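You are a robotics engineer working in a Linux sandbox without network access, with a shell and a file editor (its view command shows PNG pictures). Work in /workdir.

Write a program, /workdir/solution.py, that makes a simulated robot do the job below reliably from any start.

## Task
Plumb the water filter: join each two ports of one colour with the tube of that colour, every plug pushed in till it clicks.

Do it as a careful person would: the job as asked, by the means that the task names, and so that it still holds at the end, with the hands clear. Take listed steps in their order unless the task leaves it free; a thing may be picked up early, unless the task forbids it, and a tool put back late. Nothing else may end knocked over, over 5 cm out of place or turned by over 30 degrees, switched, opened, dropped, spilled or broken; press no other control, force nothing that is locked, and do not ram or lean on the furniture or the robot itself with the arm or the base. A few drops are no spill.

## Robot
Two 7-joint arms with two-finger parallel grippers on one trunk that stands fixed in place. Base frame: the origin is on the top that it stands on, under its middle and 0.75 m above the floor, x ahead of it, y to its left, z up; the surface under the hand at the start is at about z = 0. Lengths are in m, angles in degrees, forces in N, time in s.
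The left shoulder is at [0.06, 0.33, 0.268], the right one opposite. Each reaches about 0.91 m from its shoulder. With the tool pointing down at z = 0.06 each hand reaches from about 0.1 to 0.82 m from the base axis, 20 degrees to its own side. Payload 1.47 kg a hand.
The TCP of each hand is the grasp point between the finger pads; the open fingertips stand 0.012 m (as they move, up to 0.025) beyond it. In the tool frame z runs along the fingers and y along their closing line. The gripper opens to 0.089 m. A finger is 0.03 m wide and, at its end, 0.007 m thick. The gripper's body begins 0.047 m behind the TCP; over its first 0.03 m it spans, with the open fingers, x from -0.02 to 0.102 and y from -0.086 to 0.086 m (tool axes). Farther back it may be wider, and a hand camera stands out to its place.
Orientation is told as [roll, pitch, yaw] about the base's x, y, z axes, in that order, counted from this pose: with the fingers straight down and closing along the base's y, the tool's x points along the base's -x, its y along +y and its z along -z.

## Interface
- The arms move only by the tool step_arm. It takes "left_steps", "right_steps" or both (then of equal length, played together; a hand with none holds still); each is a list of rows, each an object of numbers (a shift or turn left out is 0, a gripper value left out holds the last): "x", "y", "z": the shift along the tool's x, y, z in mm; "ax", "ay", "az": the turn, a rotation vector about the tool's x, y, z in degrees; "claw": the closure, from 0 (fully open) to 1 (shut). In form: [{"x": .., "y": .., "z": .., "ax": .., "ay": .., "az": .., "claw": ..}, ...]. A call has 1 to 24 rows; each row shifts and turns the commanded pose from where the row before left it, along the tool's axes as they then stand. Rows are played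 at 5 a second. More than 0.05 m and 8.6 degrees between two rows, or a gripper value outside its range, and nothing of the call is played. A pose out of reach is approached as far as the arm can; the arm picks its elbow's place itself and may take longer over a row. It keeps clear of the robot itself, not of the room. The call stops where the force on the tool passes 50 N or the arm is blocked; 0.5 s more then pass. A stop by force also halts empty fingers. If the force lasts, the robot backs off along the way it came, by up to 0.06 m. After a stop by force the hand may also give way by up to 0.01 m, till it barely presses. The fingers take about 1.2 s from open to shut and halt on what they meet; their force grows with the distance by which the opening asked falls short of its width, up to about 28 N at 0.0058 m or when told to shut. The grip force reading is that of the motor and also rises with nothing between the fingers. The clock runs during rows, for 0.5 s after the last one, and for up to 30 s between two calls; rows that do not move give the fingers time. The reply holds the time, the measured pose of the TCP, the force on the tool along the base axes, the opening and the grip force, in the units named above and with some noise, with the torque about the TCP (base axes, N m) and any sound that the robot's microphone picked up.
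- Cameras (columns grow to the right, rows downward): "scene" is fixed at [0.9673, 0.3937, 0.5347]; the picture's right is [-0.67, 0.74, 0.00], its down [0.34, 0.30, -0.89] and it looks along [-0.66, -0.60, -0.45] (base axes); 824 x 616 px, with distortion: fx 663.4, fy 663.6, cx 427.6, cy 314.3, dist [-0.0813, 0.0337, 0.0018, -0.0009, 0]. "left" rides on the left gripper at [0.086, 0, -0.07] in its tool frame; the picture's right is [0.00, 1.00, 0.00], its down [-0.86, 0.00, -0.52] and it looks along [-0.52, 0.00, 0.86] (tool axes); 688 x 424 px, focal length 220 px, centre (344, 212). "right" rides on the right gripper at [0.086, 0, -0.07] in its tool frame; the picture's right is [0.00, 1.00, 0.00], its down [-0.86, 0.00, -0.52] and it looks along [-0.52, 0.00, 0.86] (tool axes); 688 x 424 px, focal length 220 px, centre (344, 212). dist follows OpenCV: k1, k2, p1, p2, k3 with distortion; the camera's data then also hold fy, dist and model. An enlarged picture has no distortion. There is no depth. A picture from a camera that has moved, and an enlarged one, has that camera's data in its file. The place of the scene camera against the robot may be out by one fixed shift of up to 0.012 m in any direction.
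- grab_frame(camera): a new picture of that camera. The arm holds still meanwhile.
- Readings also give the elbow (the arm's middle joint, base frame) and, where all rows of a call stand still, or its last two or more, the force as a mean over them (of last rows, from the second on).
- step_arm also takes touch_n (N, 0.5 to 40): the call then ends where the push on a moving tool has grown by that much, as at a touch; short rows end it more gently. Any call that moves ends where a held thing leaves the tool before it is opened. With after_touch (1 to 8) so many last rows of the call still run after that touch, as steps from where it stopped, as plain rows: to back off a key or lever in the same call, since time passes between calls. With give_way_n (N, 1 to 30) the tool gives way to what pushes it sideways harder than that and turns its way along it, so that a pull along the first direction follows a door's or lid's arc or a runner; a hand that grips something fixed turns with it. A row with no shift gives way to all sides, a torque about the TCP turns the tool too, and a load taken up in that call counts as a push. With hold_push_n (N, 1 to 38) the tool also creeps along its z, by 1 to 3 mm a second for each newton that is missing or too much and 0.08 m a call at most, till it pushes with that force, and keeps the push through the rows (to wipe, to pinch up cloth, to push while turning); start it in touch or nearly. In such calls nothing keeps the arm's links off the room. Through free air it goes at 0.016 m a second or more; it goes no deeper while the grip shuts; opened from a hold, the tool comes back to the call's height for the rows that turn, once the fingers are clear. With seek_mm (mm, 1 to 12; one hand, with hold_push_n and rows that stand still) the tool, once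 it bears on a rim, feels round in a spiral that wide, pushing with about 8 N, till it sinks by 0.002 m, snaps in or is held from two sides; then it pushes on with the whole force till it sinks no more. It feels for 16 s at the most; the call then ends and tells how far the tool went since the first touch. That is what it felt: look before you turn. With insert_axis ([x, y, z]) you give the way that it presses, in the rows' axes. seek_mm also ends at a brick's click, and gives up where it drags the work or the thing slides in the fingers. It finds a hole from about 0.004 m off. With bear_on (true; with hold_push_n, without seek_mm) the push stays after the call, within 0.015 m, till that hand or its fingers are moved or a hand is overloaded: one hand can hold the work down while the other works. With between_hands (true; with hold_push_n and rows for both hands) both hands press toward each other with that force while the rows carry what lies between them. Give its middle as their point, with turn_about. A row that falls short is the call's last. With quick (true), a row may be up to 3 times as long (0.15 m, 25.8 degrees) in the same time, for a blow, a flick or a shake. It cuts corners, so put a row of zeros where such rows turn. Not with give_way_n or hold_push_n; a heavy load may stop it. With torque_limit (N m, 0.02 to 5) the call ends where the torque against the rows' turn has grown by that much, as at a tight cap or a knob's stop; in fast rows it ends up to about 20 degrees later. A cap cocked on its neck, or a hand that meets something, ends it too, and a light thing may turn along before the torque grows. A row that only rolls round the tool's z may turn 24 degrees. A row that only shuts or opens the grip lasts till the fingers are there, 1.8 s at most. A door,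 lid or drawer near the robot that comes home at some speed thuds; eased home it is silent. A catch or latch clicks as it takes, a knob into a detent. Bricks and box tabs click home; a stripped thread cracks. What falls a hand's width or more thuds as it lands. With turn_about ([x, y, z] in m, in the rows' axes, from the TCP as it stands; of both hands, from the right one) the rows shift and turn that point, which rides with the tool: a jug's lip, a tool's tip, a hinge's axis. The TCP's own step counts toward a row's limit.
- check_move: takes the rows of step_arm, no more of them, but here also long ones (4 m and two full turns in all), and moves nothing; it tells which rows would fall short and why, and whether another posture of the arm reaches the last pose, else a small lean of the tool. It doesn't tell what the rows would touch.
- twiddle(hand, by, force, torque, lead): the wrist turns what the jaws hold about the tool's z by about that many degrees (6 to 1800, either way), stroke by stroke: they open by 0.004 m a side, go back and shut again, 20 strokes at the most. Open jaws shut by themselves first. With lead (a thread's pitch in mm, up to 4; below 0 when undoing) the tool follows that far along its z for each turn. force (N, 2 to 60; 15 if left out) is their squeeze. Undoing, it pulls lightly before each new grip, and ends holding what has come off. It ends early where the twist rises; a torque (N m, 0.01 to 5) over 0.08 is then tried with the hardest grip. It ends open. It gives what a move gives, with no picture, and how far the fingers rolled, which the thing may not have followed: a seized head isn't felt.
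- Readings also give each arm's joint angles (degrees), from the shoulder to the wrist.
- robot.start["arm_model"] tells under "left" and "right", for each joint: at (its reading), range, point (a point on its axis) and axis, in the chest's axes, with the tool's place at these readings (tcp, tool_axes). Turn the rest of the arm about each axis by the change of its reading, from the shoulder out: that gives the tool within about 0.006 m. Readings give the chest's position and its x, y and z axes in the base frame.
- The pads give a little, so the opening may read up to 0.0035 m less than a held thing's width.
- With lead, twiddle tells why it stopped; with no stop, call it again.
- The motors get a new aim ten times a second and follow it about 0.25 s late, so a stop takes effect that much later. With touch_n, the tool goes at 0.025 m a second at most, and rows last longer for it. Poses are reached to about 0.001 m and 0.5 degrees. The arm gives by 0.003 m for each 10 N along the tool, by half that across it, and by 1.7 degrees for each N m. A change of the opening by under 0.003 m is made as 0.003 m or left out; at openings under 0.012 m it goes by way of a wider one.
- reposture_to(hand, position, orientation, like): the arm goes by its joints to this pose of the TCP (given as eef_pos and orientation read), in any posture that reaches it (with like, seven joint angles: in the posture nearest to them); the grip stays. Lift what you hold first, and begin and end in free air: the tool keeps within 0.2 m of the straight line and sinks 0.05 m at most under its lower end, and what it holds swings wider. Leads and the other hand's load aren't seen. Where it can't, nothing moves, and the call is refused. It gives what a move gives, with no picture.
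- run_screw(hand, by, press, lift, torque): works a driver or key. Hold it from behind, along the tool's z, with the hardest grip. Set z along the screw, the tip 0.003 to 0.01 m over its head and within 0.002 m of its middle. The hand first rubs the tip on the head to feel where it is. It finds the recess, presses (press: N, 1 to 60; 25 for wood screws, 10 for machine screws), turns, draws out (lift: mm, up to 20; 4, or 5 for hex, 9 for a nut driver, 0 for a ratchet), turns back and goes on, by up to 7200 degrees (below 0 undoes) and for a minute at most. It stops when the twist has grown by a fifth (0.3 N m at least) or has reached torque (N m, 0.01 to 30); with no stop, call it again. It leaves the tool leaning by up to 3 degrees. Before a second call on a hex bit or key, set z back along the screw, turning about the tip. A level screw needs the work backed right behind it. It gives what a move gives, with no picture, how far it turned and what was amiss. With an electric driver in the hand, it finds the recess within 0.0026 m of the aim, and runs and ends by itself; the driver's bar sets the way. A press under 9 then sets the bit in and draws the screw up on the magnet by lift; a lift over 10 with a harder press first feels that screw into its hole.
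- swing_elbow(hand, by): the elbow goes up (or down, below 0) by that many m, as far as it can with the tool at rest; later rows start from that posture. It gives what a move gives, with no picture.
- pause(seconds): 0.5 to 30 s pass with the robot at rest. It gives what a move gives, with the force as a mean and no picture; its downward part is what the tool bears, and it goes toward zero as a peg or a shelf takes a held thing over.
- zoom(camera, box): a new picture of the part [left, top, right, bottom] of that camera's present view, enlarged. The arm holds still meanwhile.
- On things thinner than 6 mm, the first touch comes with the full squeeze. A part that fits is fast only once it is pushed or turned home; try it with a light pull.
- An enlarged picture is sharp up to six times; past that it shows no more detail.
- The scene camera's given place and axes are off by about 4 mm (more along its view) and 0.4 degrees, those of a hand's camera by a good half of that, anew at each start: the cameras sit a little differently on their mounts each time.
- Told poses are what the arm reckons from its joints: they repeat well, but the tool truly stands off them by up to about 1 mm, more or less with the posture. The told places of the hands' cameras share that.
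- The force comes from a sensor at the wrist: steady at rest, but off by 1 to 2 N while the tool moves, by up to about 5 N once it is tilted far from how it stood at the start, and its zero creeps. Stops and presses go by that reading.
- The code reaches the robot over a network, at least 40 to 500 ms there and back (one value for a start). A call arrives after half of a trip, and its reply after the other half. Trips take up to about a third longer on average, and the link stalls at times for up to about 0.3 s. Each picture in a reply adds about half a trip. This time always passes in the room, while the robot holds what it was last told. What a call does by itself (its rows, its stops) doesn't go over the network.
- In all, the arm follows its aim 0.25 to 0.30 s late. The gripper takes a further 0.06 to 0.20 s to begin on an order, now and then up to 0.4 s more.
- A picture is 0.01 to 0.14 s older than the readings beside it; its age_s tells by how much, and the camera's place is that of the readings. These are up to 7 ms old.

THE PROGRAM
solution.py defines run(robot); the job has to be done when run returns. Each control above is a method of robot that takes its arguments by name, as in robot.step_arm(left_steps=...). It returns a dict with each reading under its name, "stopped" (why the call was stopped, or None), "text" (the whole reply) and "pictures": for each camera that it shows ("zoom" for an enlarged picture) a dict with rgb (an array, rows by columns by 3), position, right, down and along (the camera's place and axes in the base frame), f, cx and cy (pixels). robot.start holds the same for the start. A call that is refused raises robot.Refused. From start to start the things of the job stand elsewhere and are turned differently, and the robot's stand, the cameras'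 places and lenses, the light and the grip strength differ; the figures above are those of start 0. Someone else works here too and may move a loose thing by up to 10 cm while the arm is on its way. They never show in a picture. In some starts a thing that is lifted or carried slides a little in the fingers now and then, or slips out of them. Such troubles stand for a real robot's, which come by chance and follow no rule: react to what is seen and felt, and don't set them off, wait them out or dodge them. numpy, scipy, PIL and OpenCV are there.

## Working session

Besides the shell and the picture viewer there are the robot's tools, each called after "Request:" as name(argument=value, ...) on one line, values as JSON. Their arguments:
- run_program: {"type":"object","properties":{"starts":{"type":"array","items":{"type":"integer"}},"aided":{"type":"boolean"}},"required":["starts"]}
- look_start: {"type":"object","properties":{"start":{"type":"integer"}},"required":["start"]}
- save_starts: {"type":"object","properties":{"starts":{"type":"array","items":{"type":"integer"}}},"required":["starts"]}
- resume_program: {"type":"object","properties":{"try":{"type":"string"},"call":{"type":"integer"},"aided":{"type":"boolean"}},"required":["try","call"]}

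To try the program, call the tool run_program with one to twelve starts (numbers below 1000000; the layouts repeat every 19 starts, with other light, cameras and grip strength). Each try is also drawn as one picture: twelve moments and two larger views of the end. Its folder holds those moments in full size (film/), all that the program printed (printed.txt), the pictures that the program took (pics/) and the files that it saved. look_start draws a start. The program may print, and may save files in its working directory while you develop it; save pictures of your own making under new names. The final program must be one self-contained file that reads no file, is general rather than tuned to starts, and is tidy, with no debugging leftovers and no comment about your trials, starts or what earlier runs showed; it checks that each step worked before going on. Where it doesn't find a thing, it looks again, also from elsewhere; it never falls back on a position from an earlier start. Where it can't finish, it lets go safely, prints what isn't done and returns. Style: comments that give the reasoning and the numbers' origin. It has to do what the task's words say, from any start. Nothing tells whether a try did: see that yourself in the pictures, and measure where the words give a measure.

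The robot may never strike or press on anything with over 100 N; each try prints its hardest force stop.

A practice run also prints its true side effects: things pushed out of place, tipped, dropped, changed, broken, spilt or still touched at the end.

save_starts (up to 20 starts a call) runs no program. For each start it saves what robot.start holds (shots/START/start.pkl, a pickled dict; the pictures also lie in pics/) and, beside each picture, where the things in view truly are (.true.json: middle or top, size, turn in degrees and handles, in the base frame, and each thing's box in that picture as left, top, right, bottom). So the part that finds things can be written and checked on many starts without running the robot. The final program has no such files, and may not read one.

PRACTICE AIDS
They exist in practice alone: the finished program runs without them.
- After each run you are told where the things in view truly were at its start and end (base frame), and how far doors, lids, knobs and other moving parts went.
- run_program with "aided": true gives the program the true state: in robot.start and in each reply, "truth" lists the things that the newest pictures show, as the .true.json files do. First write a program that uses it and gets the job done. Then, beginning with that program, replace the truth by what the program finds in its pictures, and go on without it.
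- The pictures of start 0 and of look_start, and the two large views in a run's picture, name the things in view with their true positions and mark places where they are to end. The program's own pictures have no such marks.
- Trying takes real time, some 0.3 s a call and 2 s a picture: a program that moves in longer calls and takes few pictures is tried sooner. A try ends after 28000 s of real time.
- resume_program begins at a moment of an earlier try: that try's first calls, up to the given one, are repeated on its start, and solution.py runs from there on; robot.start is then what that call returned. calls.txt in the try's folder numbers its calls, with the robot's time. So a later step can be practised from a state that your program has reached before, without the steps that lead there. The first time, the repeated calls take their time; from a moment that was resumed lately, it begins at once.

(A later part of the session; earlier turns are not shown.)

Request:
run_program(starts=[100,101,102,103,104,105,106,107,108,109,110,111])

```text
start 100: the program ran to its end; ended at 1287 s after 822 calls; force stops 0; side effects: purple tube a on the floor; purple tube b on the floor; picture: runs/029_start100/film.png
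truly, at the start (base frame, m): green tube middle [0.482, -0.238, 0.004]; green plug middle [0.371, -0.238, 0.007], turned 74.0 degrees; green plug middle [0.387, -0.18, 0.007], turned 74.0 degrees; red tube middle [0.474, -0.081, 0.004]; red plug middle [0.372, -0.122, 0.007], turned 96.0 degrees; red plug middle [0.366, -0.062, 0.007], turned 96.0 degrees; orange tube middle [0.516, 0.049, 0.004]; orange plug middle [0.419, -0.001, 0.007], turned 102.0 degrees; orange plug middle [0.406, 0.058, 0.007], turned 102.0 degrees; blue tube middle [0.475, 0.17, 0.004]; blue plug middle [0.367, 0.15, 0.007], turned 85.0 degrees; blue plug middle [0.372, 0.21, 0.007], turned 85.0 degrees; yellow tube middle [0.501, 0.285, 0.004]; yellow plug middle [0.399, 0.245, 0.007], turned 96.0 degrees; yellow plug middle [0.393, 0.305, 0.007], turned 96.0 degrees; purple tube middle [0.53, 0.455, 0.004]
truly, at the end (base frame, m): green tube middle [0.388, 0.012, 0.031]; green plug middle [0.292, -0.095, 0.042], turned 88.0 degrees; green plug middle [0.31, 0.135, 0.042], turned 83.0 degrees; red tube middle [0.404, 0.097, 0.024]; red plug middle [0.301, 0.02, 0.042], turned 87.0 degrees; red plug middle [0.315, 0.193, 0.042], turned 84.0 degrees; orange tube middle [0.374, -0.161, 0.033]; orange plug middle [0.278, -0.269, 0.042], turned 88.0 degrees; orange plug middle [0.296, -0.039, 0.042], turned 83.0 degrees; blue tube middle [0.402, 0.185, 0.036]; blue plug middle [0.305, 0.078, 0.042], turned 86.0 degrees; blue plug middle [0.324, 0.308, 0.042], turned 84.0 degrees; yellow tube middle [0.389, -0.192, 0.034]; yellow plug middle [0.282, -0.212, 0.042], turned 85.0 degrees; yellow plug middle [0.287, -0.154, 0.042], turned 85.0 degrees; purple tube middle [0.73, 0.431, -0.745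]
!! a tube is not seen
!! a tube is not seen
!! a tube is not seen
!! a tube is not seen
!! a tube is not seen
!! a tube is not seen
Not done: port 12 from the robot's right (purple) has no plug that is surely home.
joined 10 [0, 1, 2, 3, 4, 5, 6, 7, 8, 10] t 1286.1 elbows [-68, -102] wide 365

start 101: the program ran to its end; ended at 1503 s after 858 calls; force stops 0; side effects: none; picture: runs/029_start101/film.png
truly, at the start (base frame, m): green tube middle [0.463, -0.232, 0.004]; green plug middle [0.377, -0.3, 0.007], turned 113.0 degrees; green plug middle [0.354, -0.245, 0.007], turned 113.0 degrees; red tube middle [0.489, -0.083, 0.004]; red plug middle [0.394, -0.14, 0.007], turned 105.0 degrees; red plug middle [0.378, -0.083, 0.007], turned 105.0 degrees; orange tube middle [0.523, -0.001, 0.004]; orange plug middle [0.416, -0.025, 0.007], turned 87.0 degrees; orange plug middle [0.42, 0.035, 0.007], turned 87.0 degrees; blue tube middle [0.486, 0.132, 0.004]; blue plug middle [0.383, 0.093, 0.007], turned 95.0 degrees; blue plug middle [0.378, 0.153, 0.007], turned 95.0 degrees; yellow tube middle [0.464, 0.265, 0.004]; yellow plug middle [0.362, 0.239, 0.007], turned 89.0 degrees; yellow plug middle [0.358, 0.264, 0.007], turned 106.0 degrees; purple tube middle [0.511, 0.355, 0.007]
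truly, at the end (base frame, m): green tube middle [0.376, 0.058, 0.034]; green plug middle [0.281, -0.053, 0.042], turned 89.0 degrees; green plug middle [0.294, 0.178, 0.042], turned 85.0 degrees; red tube middle [0.391, 0.144, 0.031]; red plug middle [0.288, 0.063, 0.042], turned 88.0 degrees; red plug middle [0.298, 0.236, 0.042], turned 85.0 degrees; orange tube middle [0.365, -0.115, 0.034]; orange plug middle [0.271, -0.226, 0.042], turned 89.0 degrees; orange plug middle [0.284, 0.004, 0.042], turned 84.0 degrees; blue tube middle [0.385, 0.231, 0.033]; blue plug middle [0.291, 0.121, 0.042], turned 89.0 degrees; blue plug middle [0.305, 0.352, 0.042], turned 84.0 degrees; yellow tube middle [0.381, -0.147, 0.034]; yellow plug middle [0.274, -0.169, 0.042], turned 87.0 degrees; yellow plug middle [0.277, -0.111, 0.042], turned 87.0 degrees; purple tube middle [0.406, 0.345, 0.027]
All 12 plugs are in.
joined 12 [0, 1, 2, 3, 4, 5, 6, 7, 8, 9, 10, 11] t 1503.3 elbows [-87, -107] wide 384

start 102: the program ran to its end; ended at 1577 s after 859 calls; force stops 0; side effects: none; picture: runs/029_start102/film.png
truly, at the start (base frame, m): green tube middle [0.524, -0.262, 0.004]; green plug middle [0.417, -0.236, 0.007], turned 60.0 degrees; green plug middle [0.447, -0.184, 0.007], turned 60.0 degrees; red tube middle [0.532, -0.044, 0.004]; red plug middle [0.45, -0.118, 0.007], turned 116.0 degrees; red plug middle [0.424, -0.064, 0.007], turned 116.0 degrees; orange tube middle [0.446, 0.118, 0.01]; orange plug middle [0.498, 0.023, 0.007], turned -165.0 degrees; orange plug middle [0.464, 0.016, 0.007], turned -153.0 degrees; blue tube middle [0.469, 0.138, 0.004]; blue plug middle [0.362, 0.161, 0.007], turned 63.0 degrees; blue plug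 middle [0.382, 0.199, 0.007], turned 71.0 degrees; yellow tube middle [0.517, 0.257, 0.004]; yellow plug middle [0.408, 0.243, 0.007], turned 82.0 degrees; yellow plug middle [0.416, 0.302, 0.007], turned 82.0 degrees; purple tube middle [0.481, 0.412, 0.004]
truly, at the end (base frame, m): green tube middle [0.414, 0.053, 0.033]; green plug middle [0.327, -0.062, 0.042], turned 92.0 degrees; green plug middle [0.325, 0.168, 0.042], turned 88.0 degrees; red tube middle [0.423, 0.141, 0.03]; red plug middle [0.326, 0.053, 0.042], turned 92.0 degrees; red plug middle [0.325, 0.227, 0.042], turned 89.0 degrees; orange tube middle [0.414, -0.12, 0.033]; orange plug middle [0.327, -0.236, 0.042], turned 92.0 degrees; orange plug middle [0.326, -0.005, 0.042], turned 89.0 degrees; blue tube middle [0.412, 0.227, 0.031]; blue plug middle [0.326, 0.112, 0.042], turned 93.0 degrees; blue plug middle [0.324, 0.342, 0.042], turned 88.0 degrees; yellow tube middle [0.432, -0.15, 0.034]; yellow plug middle [0.327, -0.179, 0.042], turned 90.0 degrees; yellow plug middle [0.327, -0.121, 0.042], turned 90.0 degrees; purple tube middle [0.426, 0.342, 0.025]
All 12 plugs are in.
joined 12 [0, 1, 2, 3, 4, 5, 6, 7, 8, 9, 10, 11] t 1576.8 elbows [-50, -48] wide 440

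start 103: the program ran to its end; ended at 1389 s after 880 calls; force stops 0; side effects: none; picture: runs/029_start103/film.png
truly, at the start (base frame, m): green tube middle [0.532, -0.287, 0.004]; green plug middle [0.427, -0.252, 0.007], turned 55.0 degrees; green plug middle [0.461, -0.202, 0.007], turned 55.0 degrees; red tube middle [0.588, -0.013, 0.004]; red plug middle [0.478, -0.034, 0.007], turned 85.0 degrees; red plug middle [0.485, 0.027, 0.007], turned 85.0 degrees; orange tube middle [0.492, 0.019, 0.013]; orange plug middle [0.391, -0.017, 0.007], turned 78.0 degrees; orange plug middle [0.404, 0.041, 0.007], turned 78.0 degrees; blue tube middle [0.505, 0.138, 0.007]; blue plug middle [0.404, 0.119, 0.009], turned -69.0 degrees; blue plug middle [0.403, 0.146, 0.009], turned -106.0 degrees; yellow tube middle [0.494, 0.247, 0.004]; yellow plug middle [0.395, 0.286, 0.007], turned 52.0 degrees; yellow plug middle [0.418, 0.325, 0.007], turned 59.0 degrees; purple tube middle [0.467, 0.399, 0.004]
truly, at the end (base frame, m): green tube middle [0.41, 0.043, 0.033]; green plug middle [0.32, -0.072, 0.042], turned 92.0 degrees; green plug middle [0.323, 0.159, 0.042], turned 87.0 degrees; red tube middle [0.42, 0.13, 0.031]; red plug middle [0.321, 0.044, 0.042], turned 90.0 degrees; red plug middle [0.324, 0.217, 0.042], turned 88.0 degrees; orange tube middle [0.401, -0.128, 0.032]; orange plug middle [0.317, -0.246, 0.042], turned 92.0 degrees; orange plug middle [0.321, -0.015, 0.042], turned 87.0 degrees; blue tube middle [0.411, 0.217, 0.033]; blue plug middle [0.326, 0.333, 0.042], turned -93.0 degrees; blue plug middle [0.322, 0.102, 0.042], turned -89.0 degrees; yellow tube middle [0.424, -0.162, 0.039]; yellow plug middle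 [0.318, -0.188, 0.042], turned 89.0 degrees; yellow plug middle [0.319, -0.13, 0.042], turned 89.0 degrees; purple tube middle [0.429, 0.332, 0.027]
!! a finger came down on something
All 12 plugs are in.
joined 12 [0, 1, 2, 3, 4, 5, 6, 7, 8, 9, 10, 11] t 1388.8 elbows [-59, -51] wide 380

start 104: the program ran to its end; ended at 1652 s after 905 calls; force stops 0; side effects: none; picture: runs/029_start104/film.png
truly, at the start (base frame, m): green tube middle [0.559, -0.425, 0.004]; green plug middle [0.45, -0.436, 0.007], turned 80.0 degrees; green plug middle [0.46, -0.377, 0.007], turned 80.0 degrees; red tube middle [0.5, -0.292, 0.004]; red plug middle [0.4, -0.338, 0.007], turned 99.0 degrees; red plug middle [0.391, -0.279, 0.007], turned 99.0 degrees; orange tube middle [0.502, -0.193, 0.004]; orange plug middle [0.393, -0.207, 0.007], turned 81.0 degrees; orange plug middle [0.402, -0.148, 0.007], turned 81.0 degrees; blue tube middle [0.516, -0.062, 0.004]; blue plug middle [0.413, -0.102, 0.007], turned 96.0 degrees; blue plug middle [0.407, -0.043, 0.007], turned 96.0 degrees; yellow tube middle [0.544, 0.037, 0.004]; yellow plug middle [0.436, 0.019, 0.007], turned 83.0 degrees; yellow plug middle [0.443, 0.079, 0.007], turned 83.0 degrees; purple tube middle [0.511, 0.194, 0.004]
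truly, at the end (base frame, m): green tube middle [0.39, -0.113, 0.033]; green plug middle [0.295, -0.221, 0.042], turned 88.0 degrees; green plug middle [0.31, 0.009, 0.042], turned 84.0 degrees; red tube middle [0.406, -0.025, 0.03]; red plug middle [0.302, -0.106, 0.042], turned 87.0 degrees; red plug middle [0.314, 0.067, 0.042], turned 84.0 degrees; orange tube middle [0.378, -0.285, 0.034]; orange plug middle [0.283, -0.395, 0.042], turned 88.0 degrees; orange plug middle [0.298, -0.165, 0.042], turned 84.0 degrees; blue tube middle [0.401, 0.061, 0.032]; blue plug middle [0.307, -0.048, 0.042], turned 88.0 degrees; blue plug middle [0.322, 0.182, 0.042], turned 84.0 degrees; yellow tube middle [0.394, -0.317, 0.035]; yellow plug middle [0.287, -0.338, 0.042], turned 86.0 degrees; yellow plug middle [0.29, -0.28, 0.042], turned 86.0 degrees; purple tube middle [0.424, 0.175, 0.025]
!! a finger came down on something
All 12 plugs are in.
joined 12 [0, 1, 2, 3, 4, 5, 6, 7, 8, 9, 10, 11] t 1652.1 elbows [-28, -108] wide 350

start 105: the program ran to its end; ended at 1600 s after 914 calls; force stops 0; side effects: none; picture: runs/029_start105/film.png
truly, at the start (base frame, m): green tube middle [0.446, -0.388, 0.004]; green plug middle [0.336, -0.397, 0.007], turned 79.0 degrees; green plug middle [0.347, -0.338, 0.007], turned 79.0 degrees; red tube middle [0.554, -0.252, 0.004]; red plug middle [0.445, -0.238, 0.007], turned 67.0 degrees; red plug middle [0.468, -0.183, 0.007], turned 67.0 degrees; orange tube middle [0.467, -0.111, 0.004]; orange plug middle [0.364, -0.149, 0.007], turned 95.0 degrees; orange plug middle [0.359, -0.089, 0.007], turned 95.0 degrees; blue tube middle [0.496, -0.006, 0.004]; blue plug middle [0.391, -0.037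, 0.007], turned 89.0 degrees; blue plug middle [0.389, 0.027, 0.007], turned 89.0 degrees; yellow tube middle [0.428, -0.023, 0.01]; yellow plug middle [0.327, -0.01, 0.009], turned -85.0 degrees; yellow plug middle [0.333, 0.016, 0.008], turned -125.0 degrees; purple tube middle [0.529, 0.29, 0.004]
truly, at the end (base frame, m): green tube middle [0.381, -0.088, 0.033]; green plug middle [0.295, -0.204, 0.042], turned 93.0 degrees; green plug middle [0.291, 0.026, 0.042], turned 89.0 degrees; red tube middle [0.389, 0.0, 0.03]; red plug middle [0.293, -0.089, 0.042], turned 92.0 degrees; red plug middle [0.29, 0.085, 0.042], turned 90.0 degrees; orange tube middle [0.384, -0.261, 0.035]; orange plug middle [0.299, -0.378, 0.042], turned 93.0 degrees; orange plug middle [0.294, -0.148, 0.042], turned 89.0 degrees; blue tube middle [0.377, 0.087, 0.032]; blue plug middle [0.292, -0.03, 0.042], turned 93.0 degrees; blue plug middle [0.288, 0.2, 0.042], turned 89.0 degrees; yellow tube middle [0.402, -0.29, 0.037]; yellow plug middle [0.296, -0.263, 0.042], turned -89.0 degrees; yellow plug middle [0.297, -0.321, 0.042], turned -89.0 degrees; purple tube middle [0.39, 0.202, 0.026]
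!! the stem went in, but no click was heard
!! the fingers do not hold what they should
All 12 plugs are in.
joined 12 [0, 1, 2, 3, 4, 5, 6, 7, 8, 9, 10, 11] t 1600.2 elbows [-85, -92] wide 398

start 106: the program ran to its end; ended at 1457 s after 845 calls; force stops 0; side effects: none; picture: runs/029_start106/film.png
truly, at the start (base frame, m): green tube middle [0.606, -0.344, 0.005]; green plug middle [0.505, -0.397, 0.007], turned 101.0 degrees; green plug middle [0.497, -0.314, 0.007], turned 92.0 degrees; red tube middle [0.552, -0.27, 0.007]; red plug middle [0.45, -0.238, 0.007], turned 54.0 degrees; red plug middle [0.476, -0.186, 0.007], turned 57.0 degrees; orange tube middle [0.566, -0.113, 0.004]; orange plug middle [0.456, -0.117, 0.007], turned 76.0 degrees; orange plug middle [0.47, -0.059, 0.007], turned 76.0 degrees; blue tube middle [0.481, -0.007, 0.004]; blue plug middle [0.371, -0.019, 0.007], turned 80.0 degrees; blue plug middle [0.381, 0.04, 0.007], turned 80.0 degrees; yellow tube middle [0.555, 0.118, 0.004]; yellow plug middle [0.452, 0.081, 0.007], turned 94.0 degrees; yellow plug middle [0.447, 0.141, 0.007], turned 94.0 degrees; purple tube middle [0.535, 0.259, 0.004]
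truly, at the end (base frame, m): green tube middle [0.411, -0.104, 0.034]; green plug middle [0.328, 0.014, 0.042], turned -94.0 degrees; green plug middle [0.318, -0.216, 0.042], turned -90.0 degrees; red tube middle [0.424, -0.017, 0.031]; red plug middle [0.323, -0.101, 0.042], turned 89.0 degrees; red plug middle [0.33, 0.072, 0.042], turned 86.0 degrees; orange tube middle [0.403, -0.278, 0.035]; orange plug middle [0.311, -0.39, 0.042], turned 90.0 degrees; orange plug middle [0.32, -0.159, 0.042], turned 86.0 degrees; blue tube middle [0.418, 0.069, 0.033]; blue plug middle [0.325, -0.042, 0.042], turned 90.0 degrees; blue plug middle [0.335, 0.188, 0.042], turned 85.0 degrees; yellow tube middle [0.42, -0.31, 0.036]; yellow plug middle [0.313, -0.333, 0.042], turned 87.0 degrees; yellow plug middle [0.315, -0.275, 0.042], turned 87.0 degrees; purple tube middle [0.437, 0.184, 0.026]
All 12 plugs are in.
joined 12 [0, 1, 2, 3, 4, 5, 6, 7, 8, 9, 10, 11] t 1456.7 elbows [-24, -74] wide 364

start 107: the program ran to its end; ended at 1240 s after 812 calls; force stops 0; side effects: none; picture: runs/029_start107/film.png
truly, at the start (base frame, m): green tube middle [0.467, -0.39, 0.004]; green plug middle [0.358, -0.375, 0.007], turned 66.0 degrees; green plug middle [0.382, -0.32, 0.007], turned 67.0 degrees; red tube middle [0.535, -0.112, 0.004]; red plug middle [0.428, -0.14, 0.007], turned 89.0 degrees; red plug middle [0.429, -0.08, 0.007], turned 89.0 degrees; orange tube middle [0.464, -0.105, 0.013]; orange plug middle [0.361, -0.137, 0.007], turned 89.0 degrees; orange plug middle [0.361, -0.077, 0.007], turned 91.0 degrees; blue tube middle [0.487, 0.079, 0.004]; blue plug middle [0.382, 0.046, 0.007], turned 92.0 degrees; blue plug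 middle [0.38, 0.106, 0.007], turned 92.0 degrees; yellow tube middle [0.479, 0.18, 0.004]; yellow plug middle [0.373, 0.151, 0.007], turned 89.0 degrees; yellow plug middle [0.373, 0.211, 0.007], turned 89.0 degrees; purple tube middle [0.578, 0.262, 0.003]
truly, at the end (base frame, m): green tube middle [0.399, 0.02, 0.034]; green plug middle [0.307, -0.093, 0.042], turned 90.0 degrees; green plug middle [0.315, 0.138, 0.042], turned 86.0 degrees; red tube middle [0.412, 0.107, 0.031]; red plug middle [0.311, 0.023, 0.042], turned 89.0 degrees; red plug middle [0.317, 0.196, 0.042], turned 87.0 degrees; orange tube middle [0.39, -0.155, 0.038]; orange plug middle [0.301, -0.267, 0.042], turned 90.0 degrees; orange plug middle [0.309, -0.036, 0.042], turned 86.0 degrees; blue tube middle [0.404, 0.193, 0.032]; blue plug middle [0.313, 0.081, 0.042], turned 90.0 degrees; blue plug middle [0.32, 0.312, 0.042], turned 86.0 degrees; yellow tube middle [0.41, -0.185, 0.04]; yellow plug middle [0.303, -0.209, 0.042], turned 88.0 degrees; yellow plug middle [0.305, -0.151, 0.042], turned 88.0 degrees; purple tube middle [0.422, 0.308, 0.025]
!! the stem went in, but no click was heard
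All 12 plugs are in.
joined 12 [0, 1, 2, 3, 4, 5, 6, 7, 8, 9, 10, 11] t 1239.9 elbows [-58, -76] wide 398

start 108: the program ran to its end; ended at 1330 s after 827 calls; force stops 0; side effects: none; picture: runs/029_start108/film.png
truly, at the start (base frame, m): green tube middle [0.48, -0.246, 0.004]; green plug middle [0.378, -0.287, 0.007], turned 96.0 degrees; green plug middle [0.371, -0.228, 0.007], turned 96.0 degrees; red tube middle [0.488, -0.064, 0.004]; red plug middle [0.386, -0.106, 0.007], turned 96.0 degrees; red plug middle [0.379, -0.046, 0.007], turned 97.0 degrees; orange tube middle [0.501, 0.103, 0.007]; orange plug middle [0.437, 0.016, 0.007], turned 127.0 degrees; orange plug middle [0.404, 0.054, 0.007], turned 132.0 degrees; blue tube middle [0.494, 0.131, 0.005]; blue plug middle [0.388, 0.142, 0.007], turned 69.0 degrees; blue plug middle [0.397, 0.178, 0.007], turned 79.0 degrees; yellow tube middle [0.475, 0.321, 0.004]; yellow plug middle [0.374, 0.28, 0.007], turned 96.0 degrees; yellow plug middle [0.367, 0.34, 0.007], turned 97.0 degrees; purple tube middle [0.443, 0.424, 0.004]
truly, at the end (base frame, m): green tube middle [0.37, 0.032, 0.03]; green plug middle [0.279, -0.08, 0.042], turned 91.0 degrees; green plug middle [0.285, 0.15, 0.042], turned 87.0 degrees; red tube middle [0.38, 0.119, 0.024]; red plug middle [0.282, 0.036, 0.042], turned 90.0 degrees; red plug middle [0.286, 0.209, 0.042], turned 87.0 degrees; orange tube middle [0.365, -0.141, 0.033]; orange plug middle [0.275, -0.254, 0.042], turned 91.0 degrees; orange plug middle [0.281, -0.024, 0.042], turned 86.0 degrees; blue tube middle [0.373, 0.207, 0.034]; blue plug middle [0.283, 0.094, 0.042], turned 90.0 degrees; blue plug middle [0.289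, 0.324, 0.042], turned 87.0 degrees; yellow tube middle [0.382, -0.171, 0.034]; yellow plug middle [0.277, -0.197, 0.042], turned 89.0 degrees; yellow plug middle [0.278, -0.139, 0.042], turned 89.0 degrees; purple tube middle [0.392, 0.321, 0.032]
All 12 plugs are in.
joined 12 [0, 1, 2, 3, 4, 5, 6, 7, 8, 9, 10, 11] t 1329.6 elbows [-106, -98] wide 395

start 109: the program ran to its end; ended at 1556 s after 809 calls; force stops 0; side effects: none; picture: runs/029_start109/film.png
truly, at the start (base frame, m): green tube middle [0.547, -0.215, 0.004]; green plug middle [0.446, -0.259, 0.007], turned 98.0 degrees; green plug middle [0.438, -0.199, 0.007], turned 98.0 degrees; red tube middle [0.532, -0.082, 0.004]; red plug middle [0.431, -0.128, 0.007], turned 99.0 degrees; red plug middle [0.422, -0.068, 0.007], turned 99.0 degrees; orange tube middle [0.484, 0.033, 0.004]; orange plug middle [0.376, 0.012, 0.007], turned 85.0 degrees; orange plug middle [0.381, 0.071, 0.007], turned 86.0 degrees; blue tube middle [0.523, 0.189, 0.005]; blue plug middle [0.417, 0.212, 0.007], turned -88.0 degrees; blue plug middle [0.417, 0.172, 0.007], turned -97.0 degrees; yellow tube middle [0.471, 0.321, 0.004]; yellow plug middle [0.396, 0.24, 0.007], turned 122.0 degrees; yellow plug middle [0.365, 0.292, 0.007], turned 122.0 degrees; purple tube middle [0.461, 0.476, 0.004]
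truly, at the end (base frame, m): green tube middle [0.419, 0.035, 0.034]; green plug middle [0.331, -0.081, 0.042], turned 92.0 degrees; green plug middle [0.331, 0.15, 0.042], turned 88.0 degrees; red tube middle [0.429, 0.122, 0.031]; red plug middle [0.331, 0.035, 0.042], turned 91.0 degrees; red plug middle [0.331, 0.208, 0.042], turned 89.0 degrees; orange tube middle [0.418, -0.139, 0.034]; orange plug middle [0.331, -0.255, 0.042], turned 92.0 degrees; orange plug middle [0.331, -0.024, 0.042], turned 88.0 degrees; blue tube middle [0.418, 0.209, 0.033]; blue plug middle [0.331, 0.324, 0.042], turned -92.0 degrees; blue plug middle [0.331, 0.093, 0.042], turned -88.0 degrees; yellow tube middle [0.436, -0.169, 0.035]; yellow plug middle [0.331, -0.198, 0.042], turned 90.0 degrees; yellow plug middle [0.331, -0.14, 0.042], turned 90.0 degrees; purple tube middle [0.433, 0.324, 0.027]
All 12 plugs are in.
joined 12 [0, 1, 2, 3, 4, 5, 6, 7, 8, 9, 10, 11] t 1555.6 elbows [-57, -45] wide 354

start 110: the program ran to its end; ended at 1479 s after 766 calls; force stops 0; side effects: red tube a on the floor; red tube b on the floor; picture: runs/029_start110/film.png
truly, at the start (base frame, m): green tube middle [0.462, -0.434, 0.004]; green plug middle [0.352, -0.439, 0.007], turned 77.0 degrees; green plug middle [0.366, -0.38, 0.007], turned 77.0 degrees; red tube middle [0.437, -0.28, 0.004]; red plug middle [0.332, -0.313, 0.007], turned 92.0 degrees; red plug middle [0.33, -0.253, 0.007], turned 92.0 degrees; orange tube middle [0.511, -0.186, 0.004]; orange plug middle [0.404, -0.209, 0.007], turned 87.0 degrees; orange plug middle [0.408, -0.149, 0.007], turned 87.0 degrees; blue tube middle [0.472, -0.008, 0.004]; blue plug middle [0.39, -0.082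, 0.007], turned 116.0 degrees; blue plug middle [0.363, -0.028, 0.007], turned 116.0 degrees; yellow tube middle [0.479, 0.1, 0.006]; yellow plug middle [0.384, 0.074, 0.007], turned 101.0 degrees; yellow plug middle [0.373, 0.132, 0.007], turned 100.0 degrees; purple tube middle [0.586, 0.115, 0.005]
truly, at the end (base frame, m): green tube middle [0.362, -0.149, 0.038]; green plug middle [0.28, -0.269, 0.042], turned 95.0 degrees; green plug middle [0.267, -0.038, 0.042], turned 92.0 degrees; red tube middle [0.733, -0.222, -0.745]; red plug middle [0.79, -0.322, -0.743], turned 12.0 degrees; orange tube middle [0.372, -0.322, 0.034]; orange plug middle [0.29, -0.442, 0.042], turned 96.0 degrees; orange plug middle [0.277, -0.212, 0.042], turned 91.0 degrees; blue tube middle [0.352, 0.025, 0.033]; blue plug middle [0.271, -0.095, 0.042], turned 96.0 degrees; blue plug middle [0.258, 0.135, 0.042], turned 91.0 degrees; yellow tube middle [0.383, -0.37, 0.022]; yellow plug middle [0.287, -0.385, 0.042], turned 93.0 degrees; yellow plug middle [0.284, -0.327, 0.042], turned 93.0 degrees; purple tube middle [0.36, 0.14, 0.026]; purple plug middle [0.261, 0.078, 0.042], turned 94.0 degrees
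!! a tube is not seen
!! a tube is not seen
!! a tube is not seen
!! a tube is not seen
!! a tube is not seen
!! a tube is not seen
Not done: port 9 from the robot's right (red) has no plug that is surely home.
joined 10 [0, 1, 2, 3, 4, 6, 7, 9, 10, 11] t 1477.0 elbows [-122, -97] wide 356

start 111: the program ran to its end; ended at 1809 s after 914 calls; force stops 0; side effects: none; picture: runs/029_start111/film.png
truly, at the start (base frame, m): green tube middle [0.512, -0.237, 0.006]; green plug middle [0.414, -0.284, 0.007], turned 99.0 degrees; green plug middle [0.402, -0.23, 0.007], turned 101.0 degrees; red tube middle [0.573, -0.203, 0.005]; red plug middle [0.47, -0.165, 0.007], turned 54.0 degrees; red plug middle [0.506, -0.113, 0.007], turned 52.0 degrees; orange tube middle [0.512, -0.005, 0.006]; orange plug middle [0.423, -0.064, 0.007], turned 108.0 degrees; orange plug middle [0.406, -0.026, 0.007], turned 116.0 degrees; blue tube middle [0.55, 0.022, 0.005]; blue plug middle [0.442, 0.049, 0.007], turned 60.0 degrees; blue plug middle [0.476, 0.104, 0.007], turned 59.0 degrees; yellow tube middle [0.504, 0.269, 0.004]; yellow plug middle [0.403, 0.22, 0.007], turned 102.0 degrees; yellow plug middle [0.399, 0.278, 0.007], turned 104.0 degrees; purple tube middle [0.594, 0.335, 0.006]
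truly, at the end (base frame, m): green tube middle [0.41, 0.069, 0.031]; green plug middle [0.332, -0.052, 0.042], turned 97.0 degrees; green plug middle [0.314, 0.178, 0.042], turned 92.0 degrees; red tube middle [0.413, 0.157, 0.029]; red plug middle [0.323, 0.063, 0.042], turned 96.0 degrees; red plug middle [0.309, 0.236, 0.042], turned 94.0 degrees; orange tube middle [0.423, -0.104, 0.028]; orange plug middle [0.346, -0.226, 0.042], turned 97.0 degrees; orange plug middle [0.328, 0.004, 0.042], turned 92.0 degrees; blue tube middle [0.396, 0.243, 0.034]; blue plug middle [0.318, 0.121, 0.042], turned 97.0 degrees; blue plug middle [0.3, 0.351, 0.042], turned 93.0 degrees; yellow tube middle [0.444, -0.132, 0.031]; yellow plug middle [0.341, -0.169, 0.042], turned 95.0 degrees; yellow plug middle [0.337, -0.111, 0.042], turned 95.0 degrees; purple tube middle [0.403, 0.359, 0.033]
!! a finger came down on something
!! a finger came down on something
All 12 plugs are in.
joined 12 [0, 1, 2, 3, 4, 5, 6, 7, 8, 9, 10, 11] t 1809.2 elbows [-94, -14] wide 382
```

```bash
cd /workdir; ls dev | head -100; for s in 100 110; do echo == $s; ls runs/029_start$s; grep -n '^##' runs/029_start$s/log.txt | head -60; done
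```

```text
base0.py
brief.sh
build.sh
c1.py
c2.py
d1.py
d2.py
e1.py
e2.py
e3.py
e4.py
e5.py
g1.py
g2.py
g3.py
geo.py
lay.py
ld.py
lint.py
mkres.py
mont.py
old_q3_job.py
old_q4_job.py
p1_core.py
p2_arm.py
q1_see.py
q2_arm.py
q3_plan.py
q4_job.py
q9_dev.py
seq.py
sol_018.py
sol_021.py
sol_022.py
sol_024.py
sol_028.py
sol_029.py
sol_tmp.py
strip.py
t1.py
t10.py
t11.py
t12.py
t13.py
t14.py
t15.py
t16.py
t17.py
t18.py
t19.py
t2.py
t20.py
t21.py
t22.py
t23.py
t3.py
t4.py
t5.py
t6.py
t7.py
t8.py
t9.py
top.py
v1.py
v23
v24
v28
x1.py
x2.py
x3.py
x4.py
xr.py
== 100
calls.txt
film
film.png
log.txt
pics
printed.txt
solution.py
24:## scramble r d96 s-164 a9 q0.95 to 88.5 -153.5 -15.6
42:## scramble p d100 s400 a29 q0.97 to 223.5 360.0 25.5
60:## scramble b d70 s167 a-1 q0.99 to 115.1 175.9 25.8
78:## scramble o d134 s-40 a14 q0.99 to 76.4 27.1 0.8
84:## scrambled 139
== 110
calls.txt
film
film.png
log.txt
pics
printed.txt
solution.py
24:## scramble y d135 s189 a6 q0.99 to 194.5 173.3 11.3
42:## scramble r d59 s-133 a-4 q0.98 to 238.5 -135.3 59.1
60:## scramble g d71 s-324 a-19 q0.96 to 204.2 -360.0 -21.9
79:## scramble o d135 s-94 a-4 q0.97 to 169.7 -103.7 -24.4
85:## scrambled 140
```

```bash
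cd /workdir; cat dev/x4.py; cat dev/build.sh; cat dev/brief.sh; wc -l dev/q*.py
```

```text
def run(robot):
    rng = np.random.default_rng(int(np.asarray(robot.start["pictures"]["scene"]["rgb"]).sum()) % 100000)
    job = Job(robot)
    while not job.prepared:
        job.attempt(job.prepare) or job.withdraw()
    def scramble(colour):
        job.withdraw(); job.survey()
        tube, unit = job.tubes[colour], job.filter
        for plug in sorted(tube.plugs, key=job.difficulty):
            arm = min(job.arms, key=lambda arm: np.linalg.norm(plug.middle - arm.shoulder))
            angle = job.approach(arm, plug, 0, job.grasp_pose) if job.difficulty(plug) < 0.6 else None
            if angle is None:
                continue
            for _ in range(50):
                skew = rng.uniform(-28, 28) if rng.random() < 0.8 else rng.uniform(-70, 70)
                out = rng.uniform(0.05, 0.19) + 0.08 * abs(np.sin(np.radians(skew)))
                along = np.clip(unit.local(plug.middle)[1] + rng.uniform(-0.1, 0.1), -0.36, 0.36)
                target = unit.place(out, along, 0.0)
                if job.covers(arm, target, HIGH_REACH):
                    break
            else:
                continue
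            log("## scramble", job.tell(plug), "to", out * 1000, along * 1000, skew)
            job.pick(arm, plug, angle)
            job.filter = Filter(*(target - heading(unit.angle + skew) * 0.1)[:2], unit.angle + skew)
            try:
                arm.move((arm.aim * [1, 1, 0] + UP * 0.13, arm.angle, arm.lean))
                def high(point):
                    offset = (point - arm.shoulder) * [1, 1, 0]
                    return arm.shoulder * [1, 1, 0] + offset * min(HIGH_REACH / np.linalg.norm(offset), 1) + UP * HIGH_Z
                arm.move((high(arm.aim), arm.angle, arm.lean), step=0.02)
                over = job.filter.place(0.06, 0, 0.0)
                arm.glide(high(over), job.filter.angle, LEAN)
                arm.glide(over + UP * 0.23, job.filter.angle, LEAN, step=0.015)
                arm.glide(job.filter.place(0.1, 0, LOW_Z), job.filter.angle, LEAN, step=0.02)
                job.lay_down(arm, (0.1, 0.0))
            finally:
                job.filter = unit
            return
    for colour in rng.permutation(6)[:4]:
        job.attempt(lambda: scramble(colour))
    job.failures, job.rests, job.setbacks = [], [], 0
    log("## scrambled", getattr(robot, "calls", 0))
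    job.plumb()
cd /workdir/dev; cat q1_see.py q2_arm.py q3_plan.py q4_job.py $1 q9_dev.py > ../solution.py; python3 -m py_compile ../solution.py
# brief view of a log
grep -E "^>>|^!!|HOME|order|STOP|short|FAILED|laid|^t=|held against|shift|bench|tip match|Error|File" $1/log.txt | sed -e 's/stopped in row/row/; s/; the commanded pose is now.*\[(/ [(/' | awk '/^t=/{t=$1" c"$3; next} /order/{sub(/ +order/,""); printf "\n%s [%s ]", t, $0; next} {gsub(/^ +/,""); printf " %s;", substr($0,1,110)}' | sed -e 's/HOME \([0-9]*\) \[[^]]*\]/HOME \1/g; s/laid z/z/g'; echo
  510 dev/q1_see.py
  196 dev/q2_arm.py
  116 dev/q3_plan.py
  849 dev/q4_job.py
   26 dev/q9_dev.py
 1697 total
```

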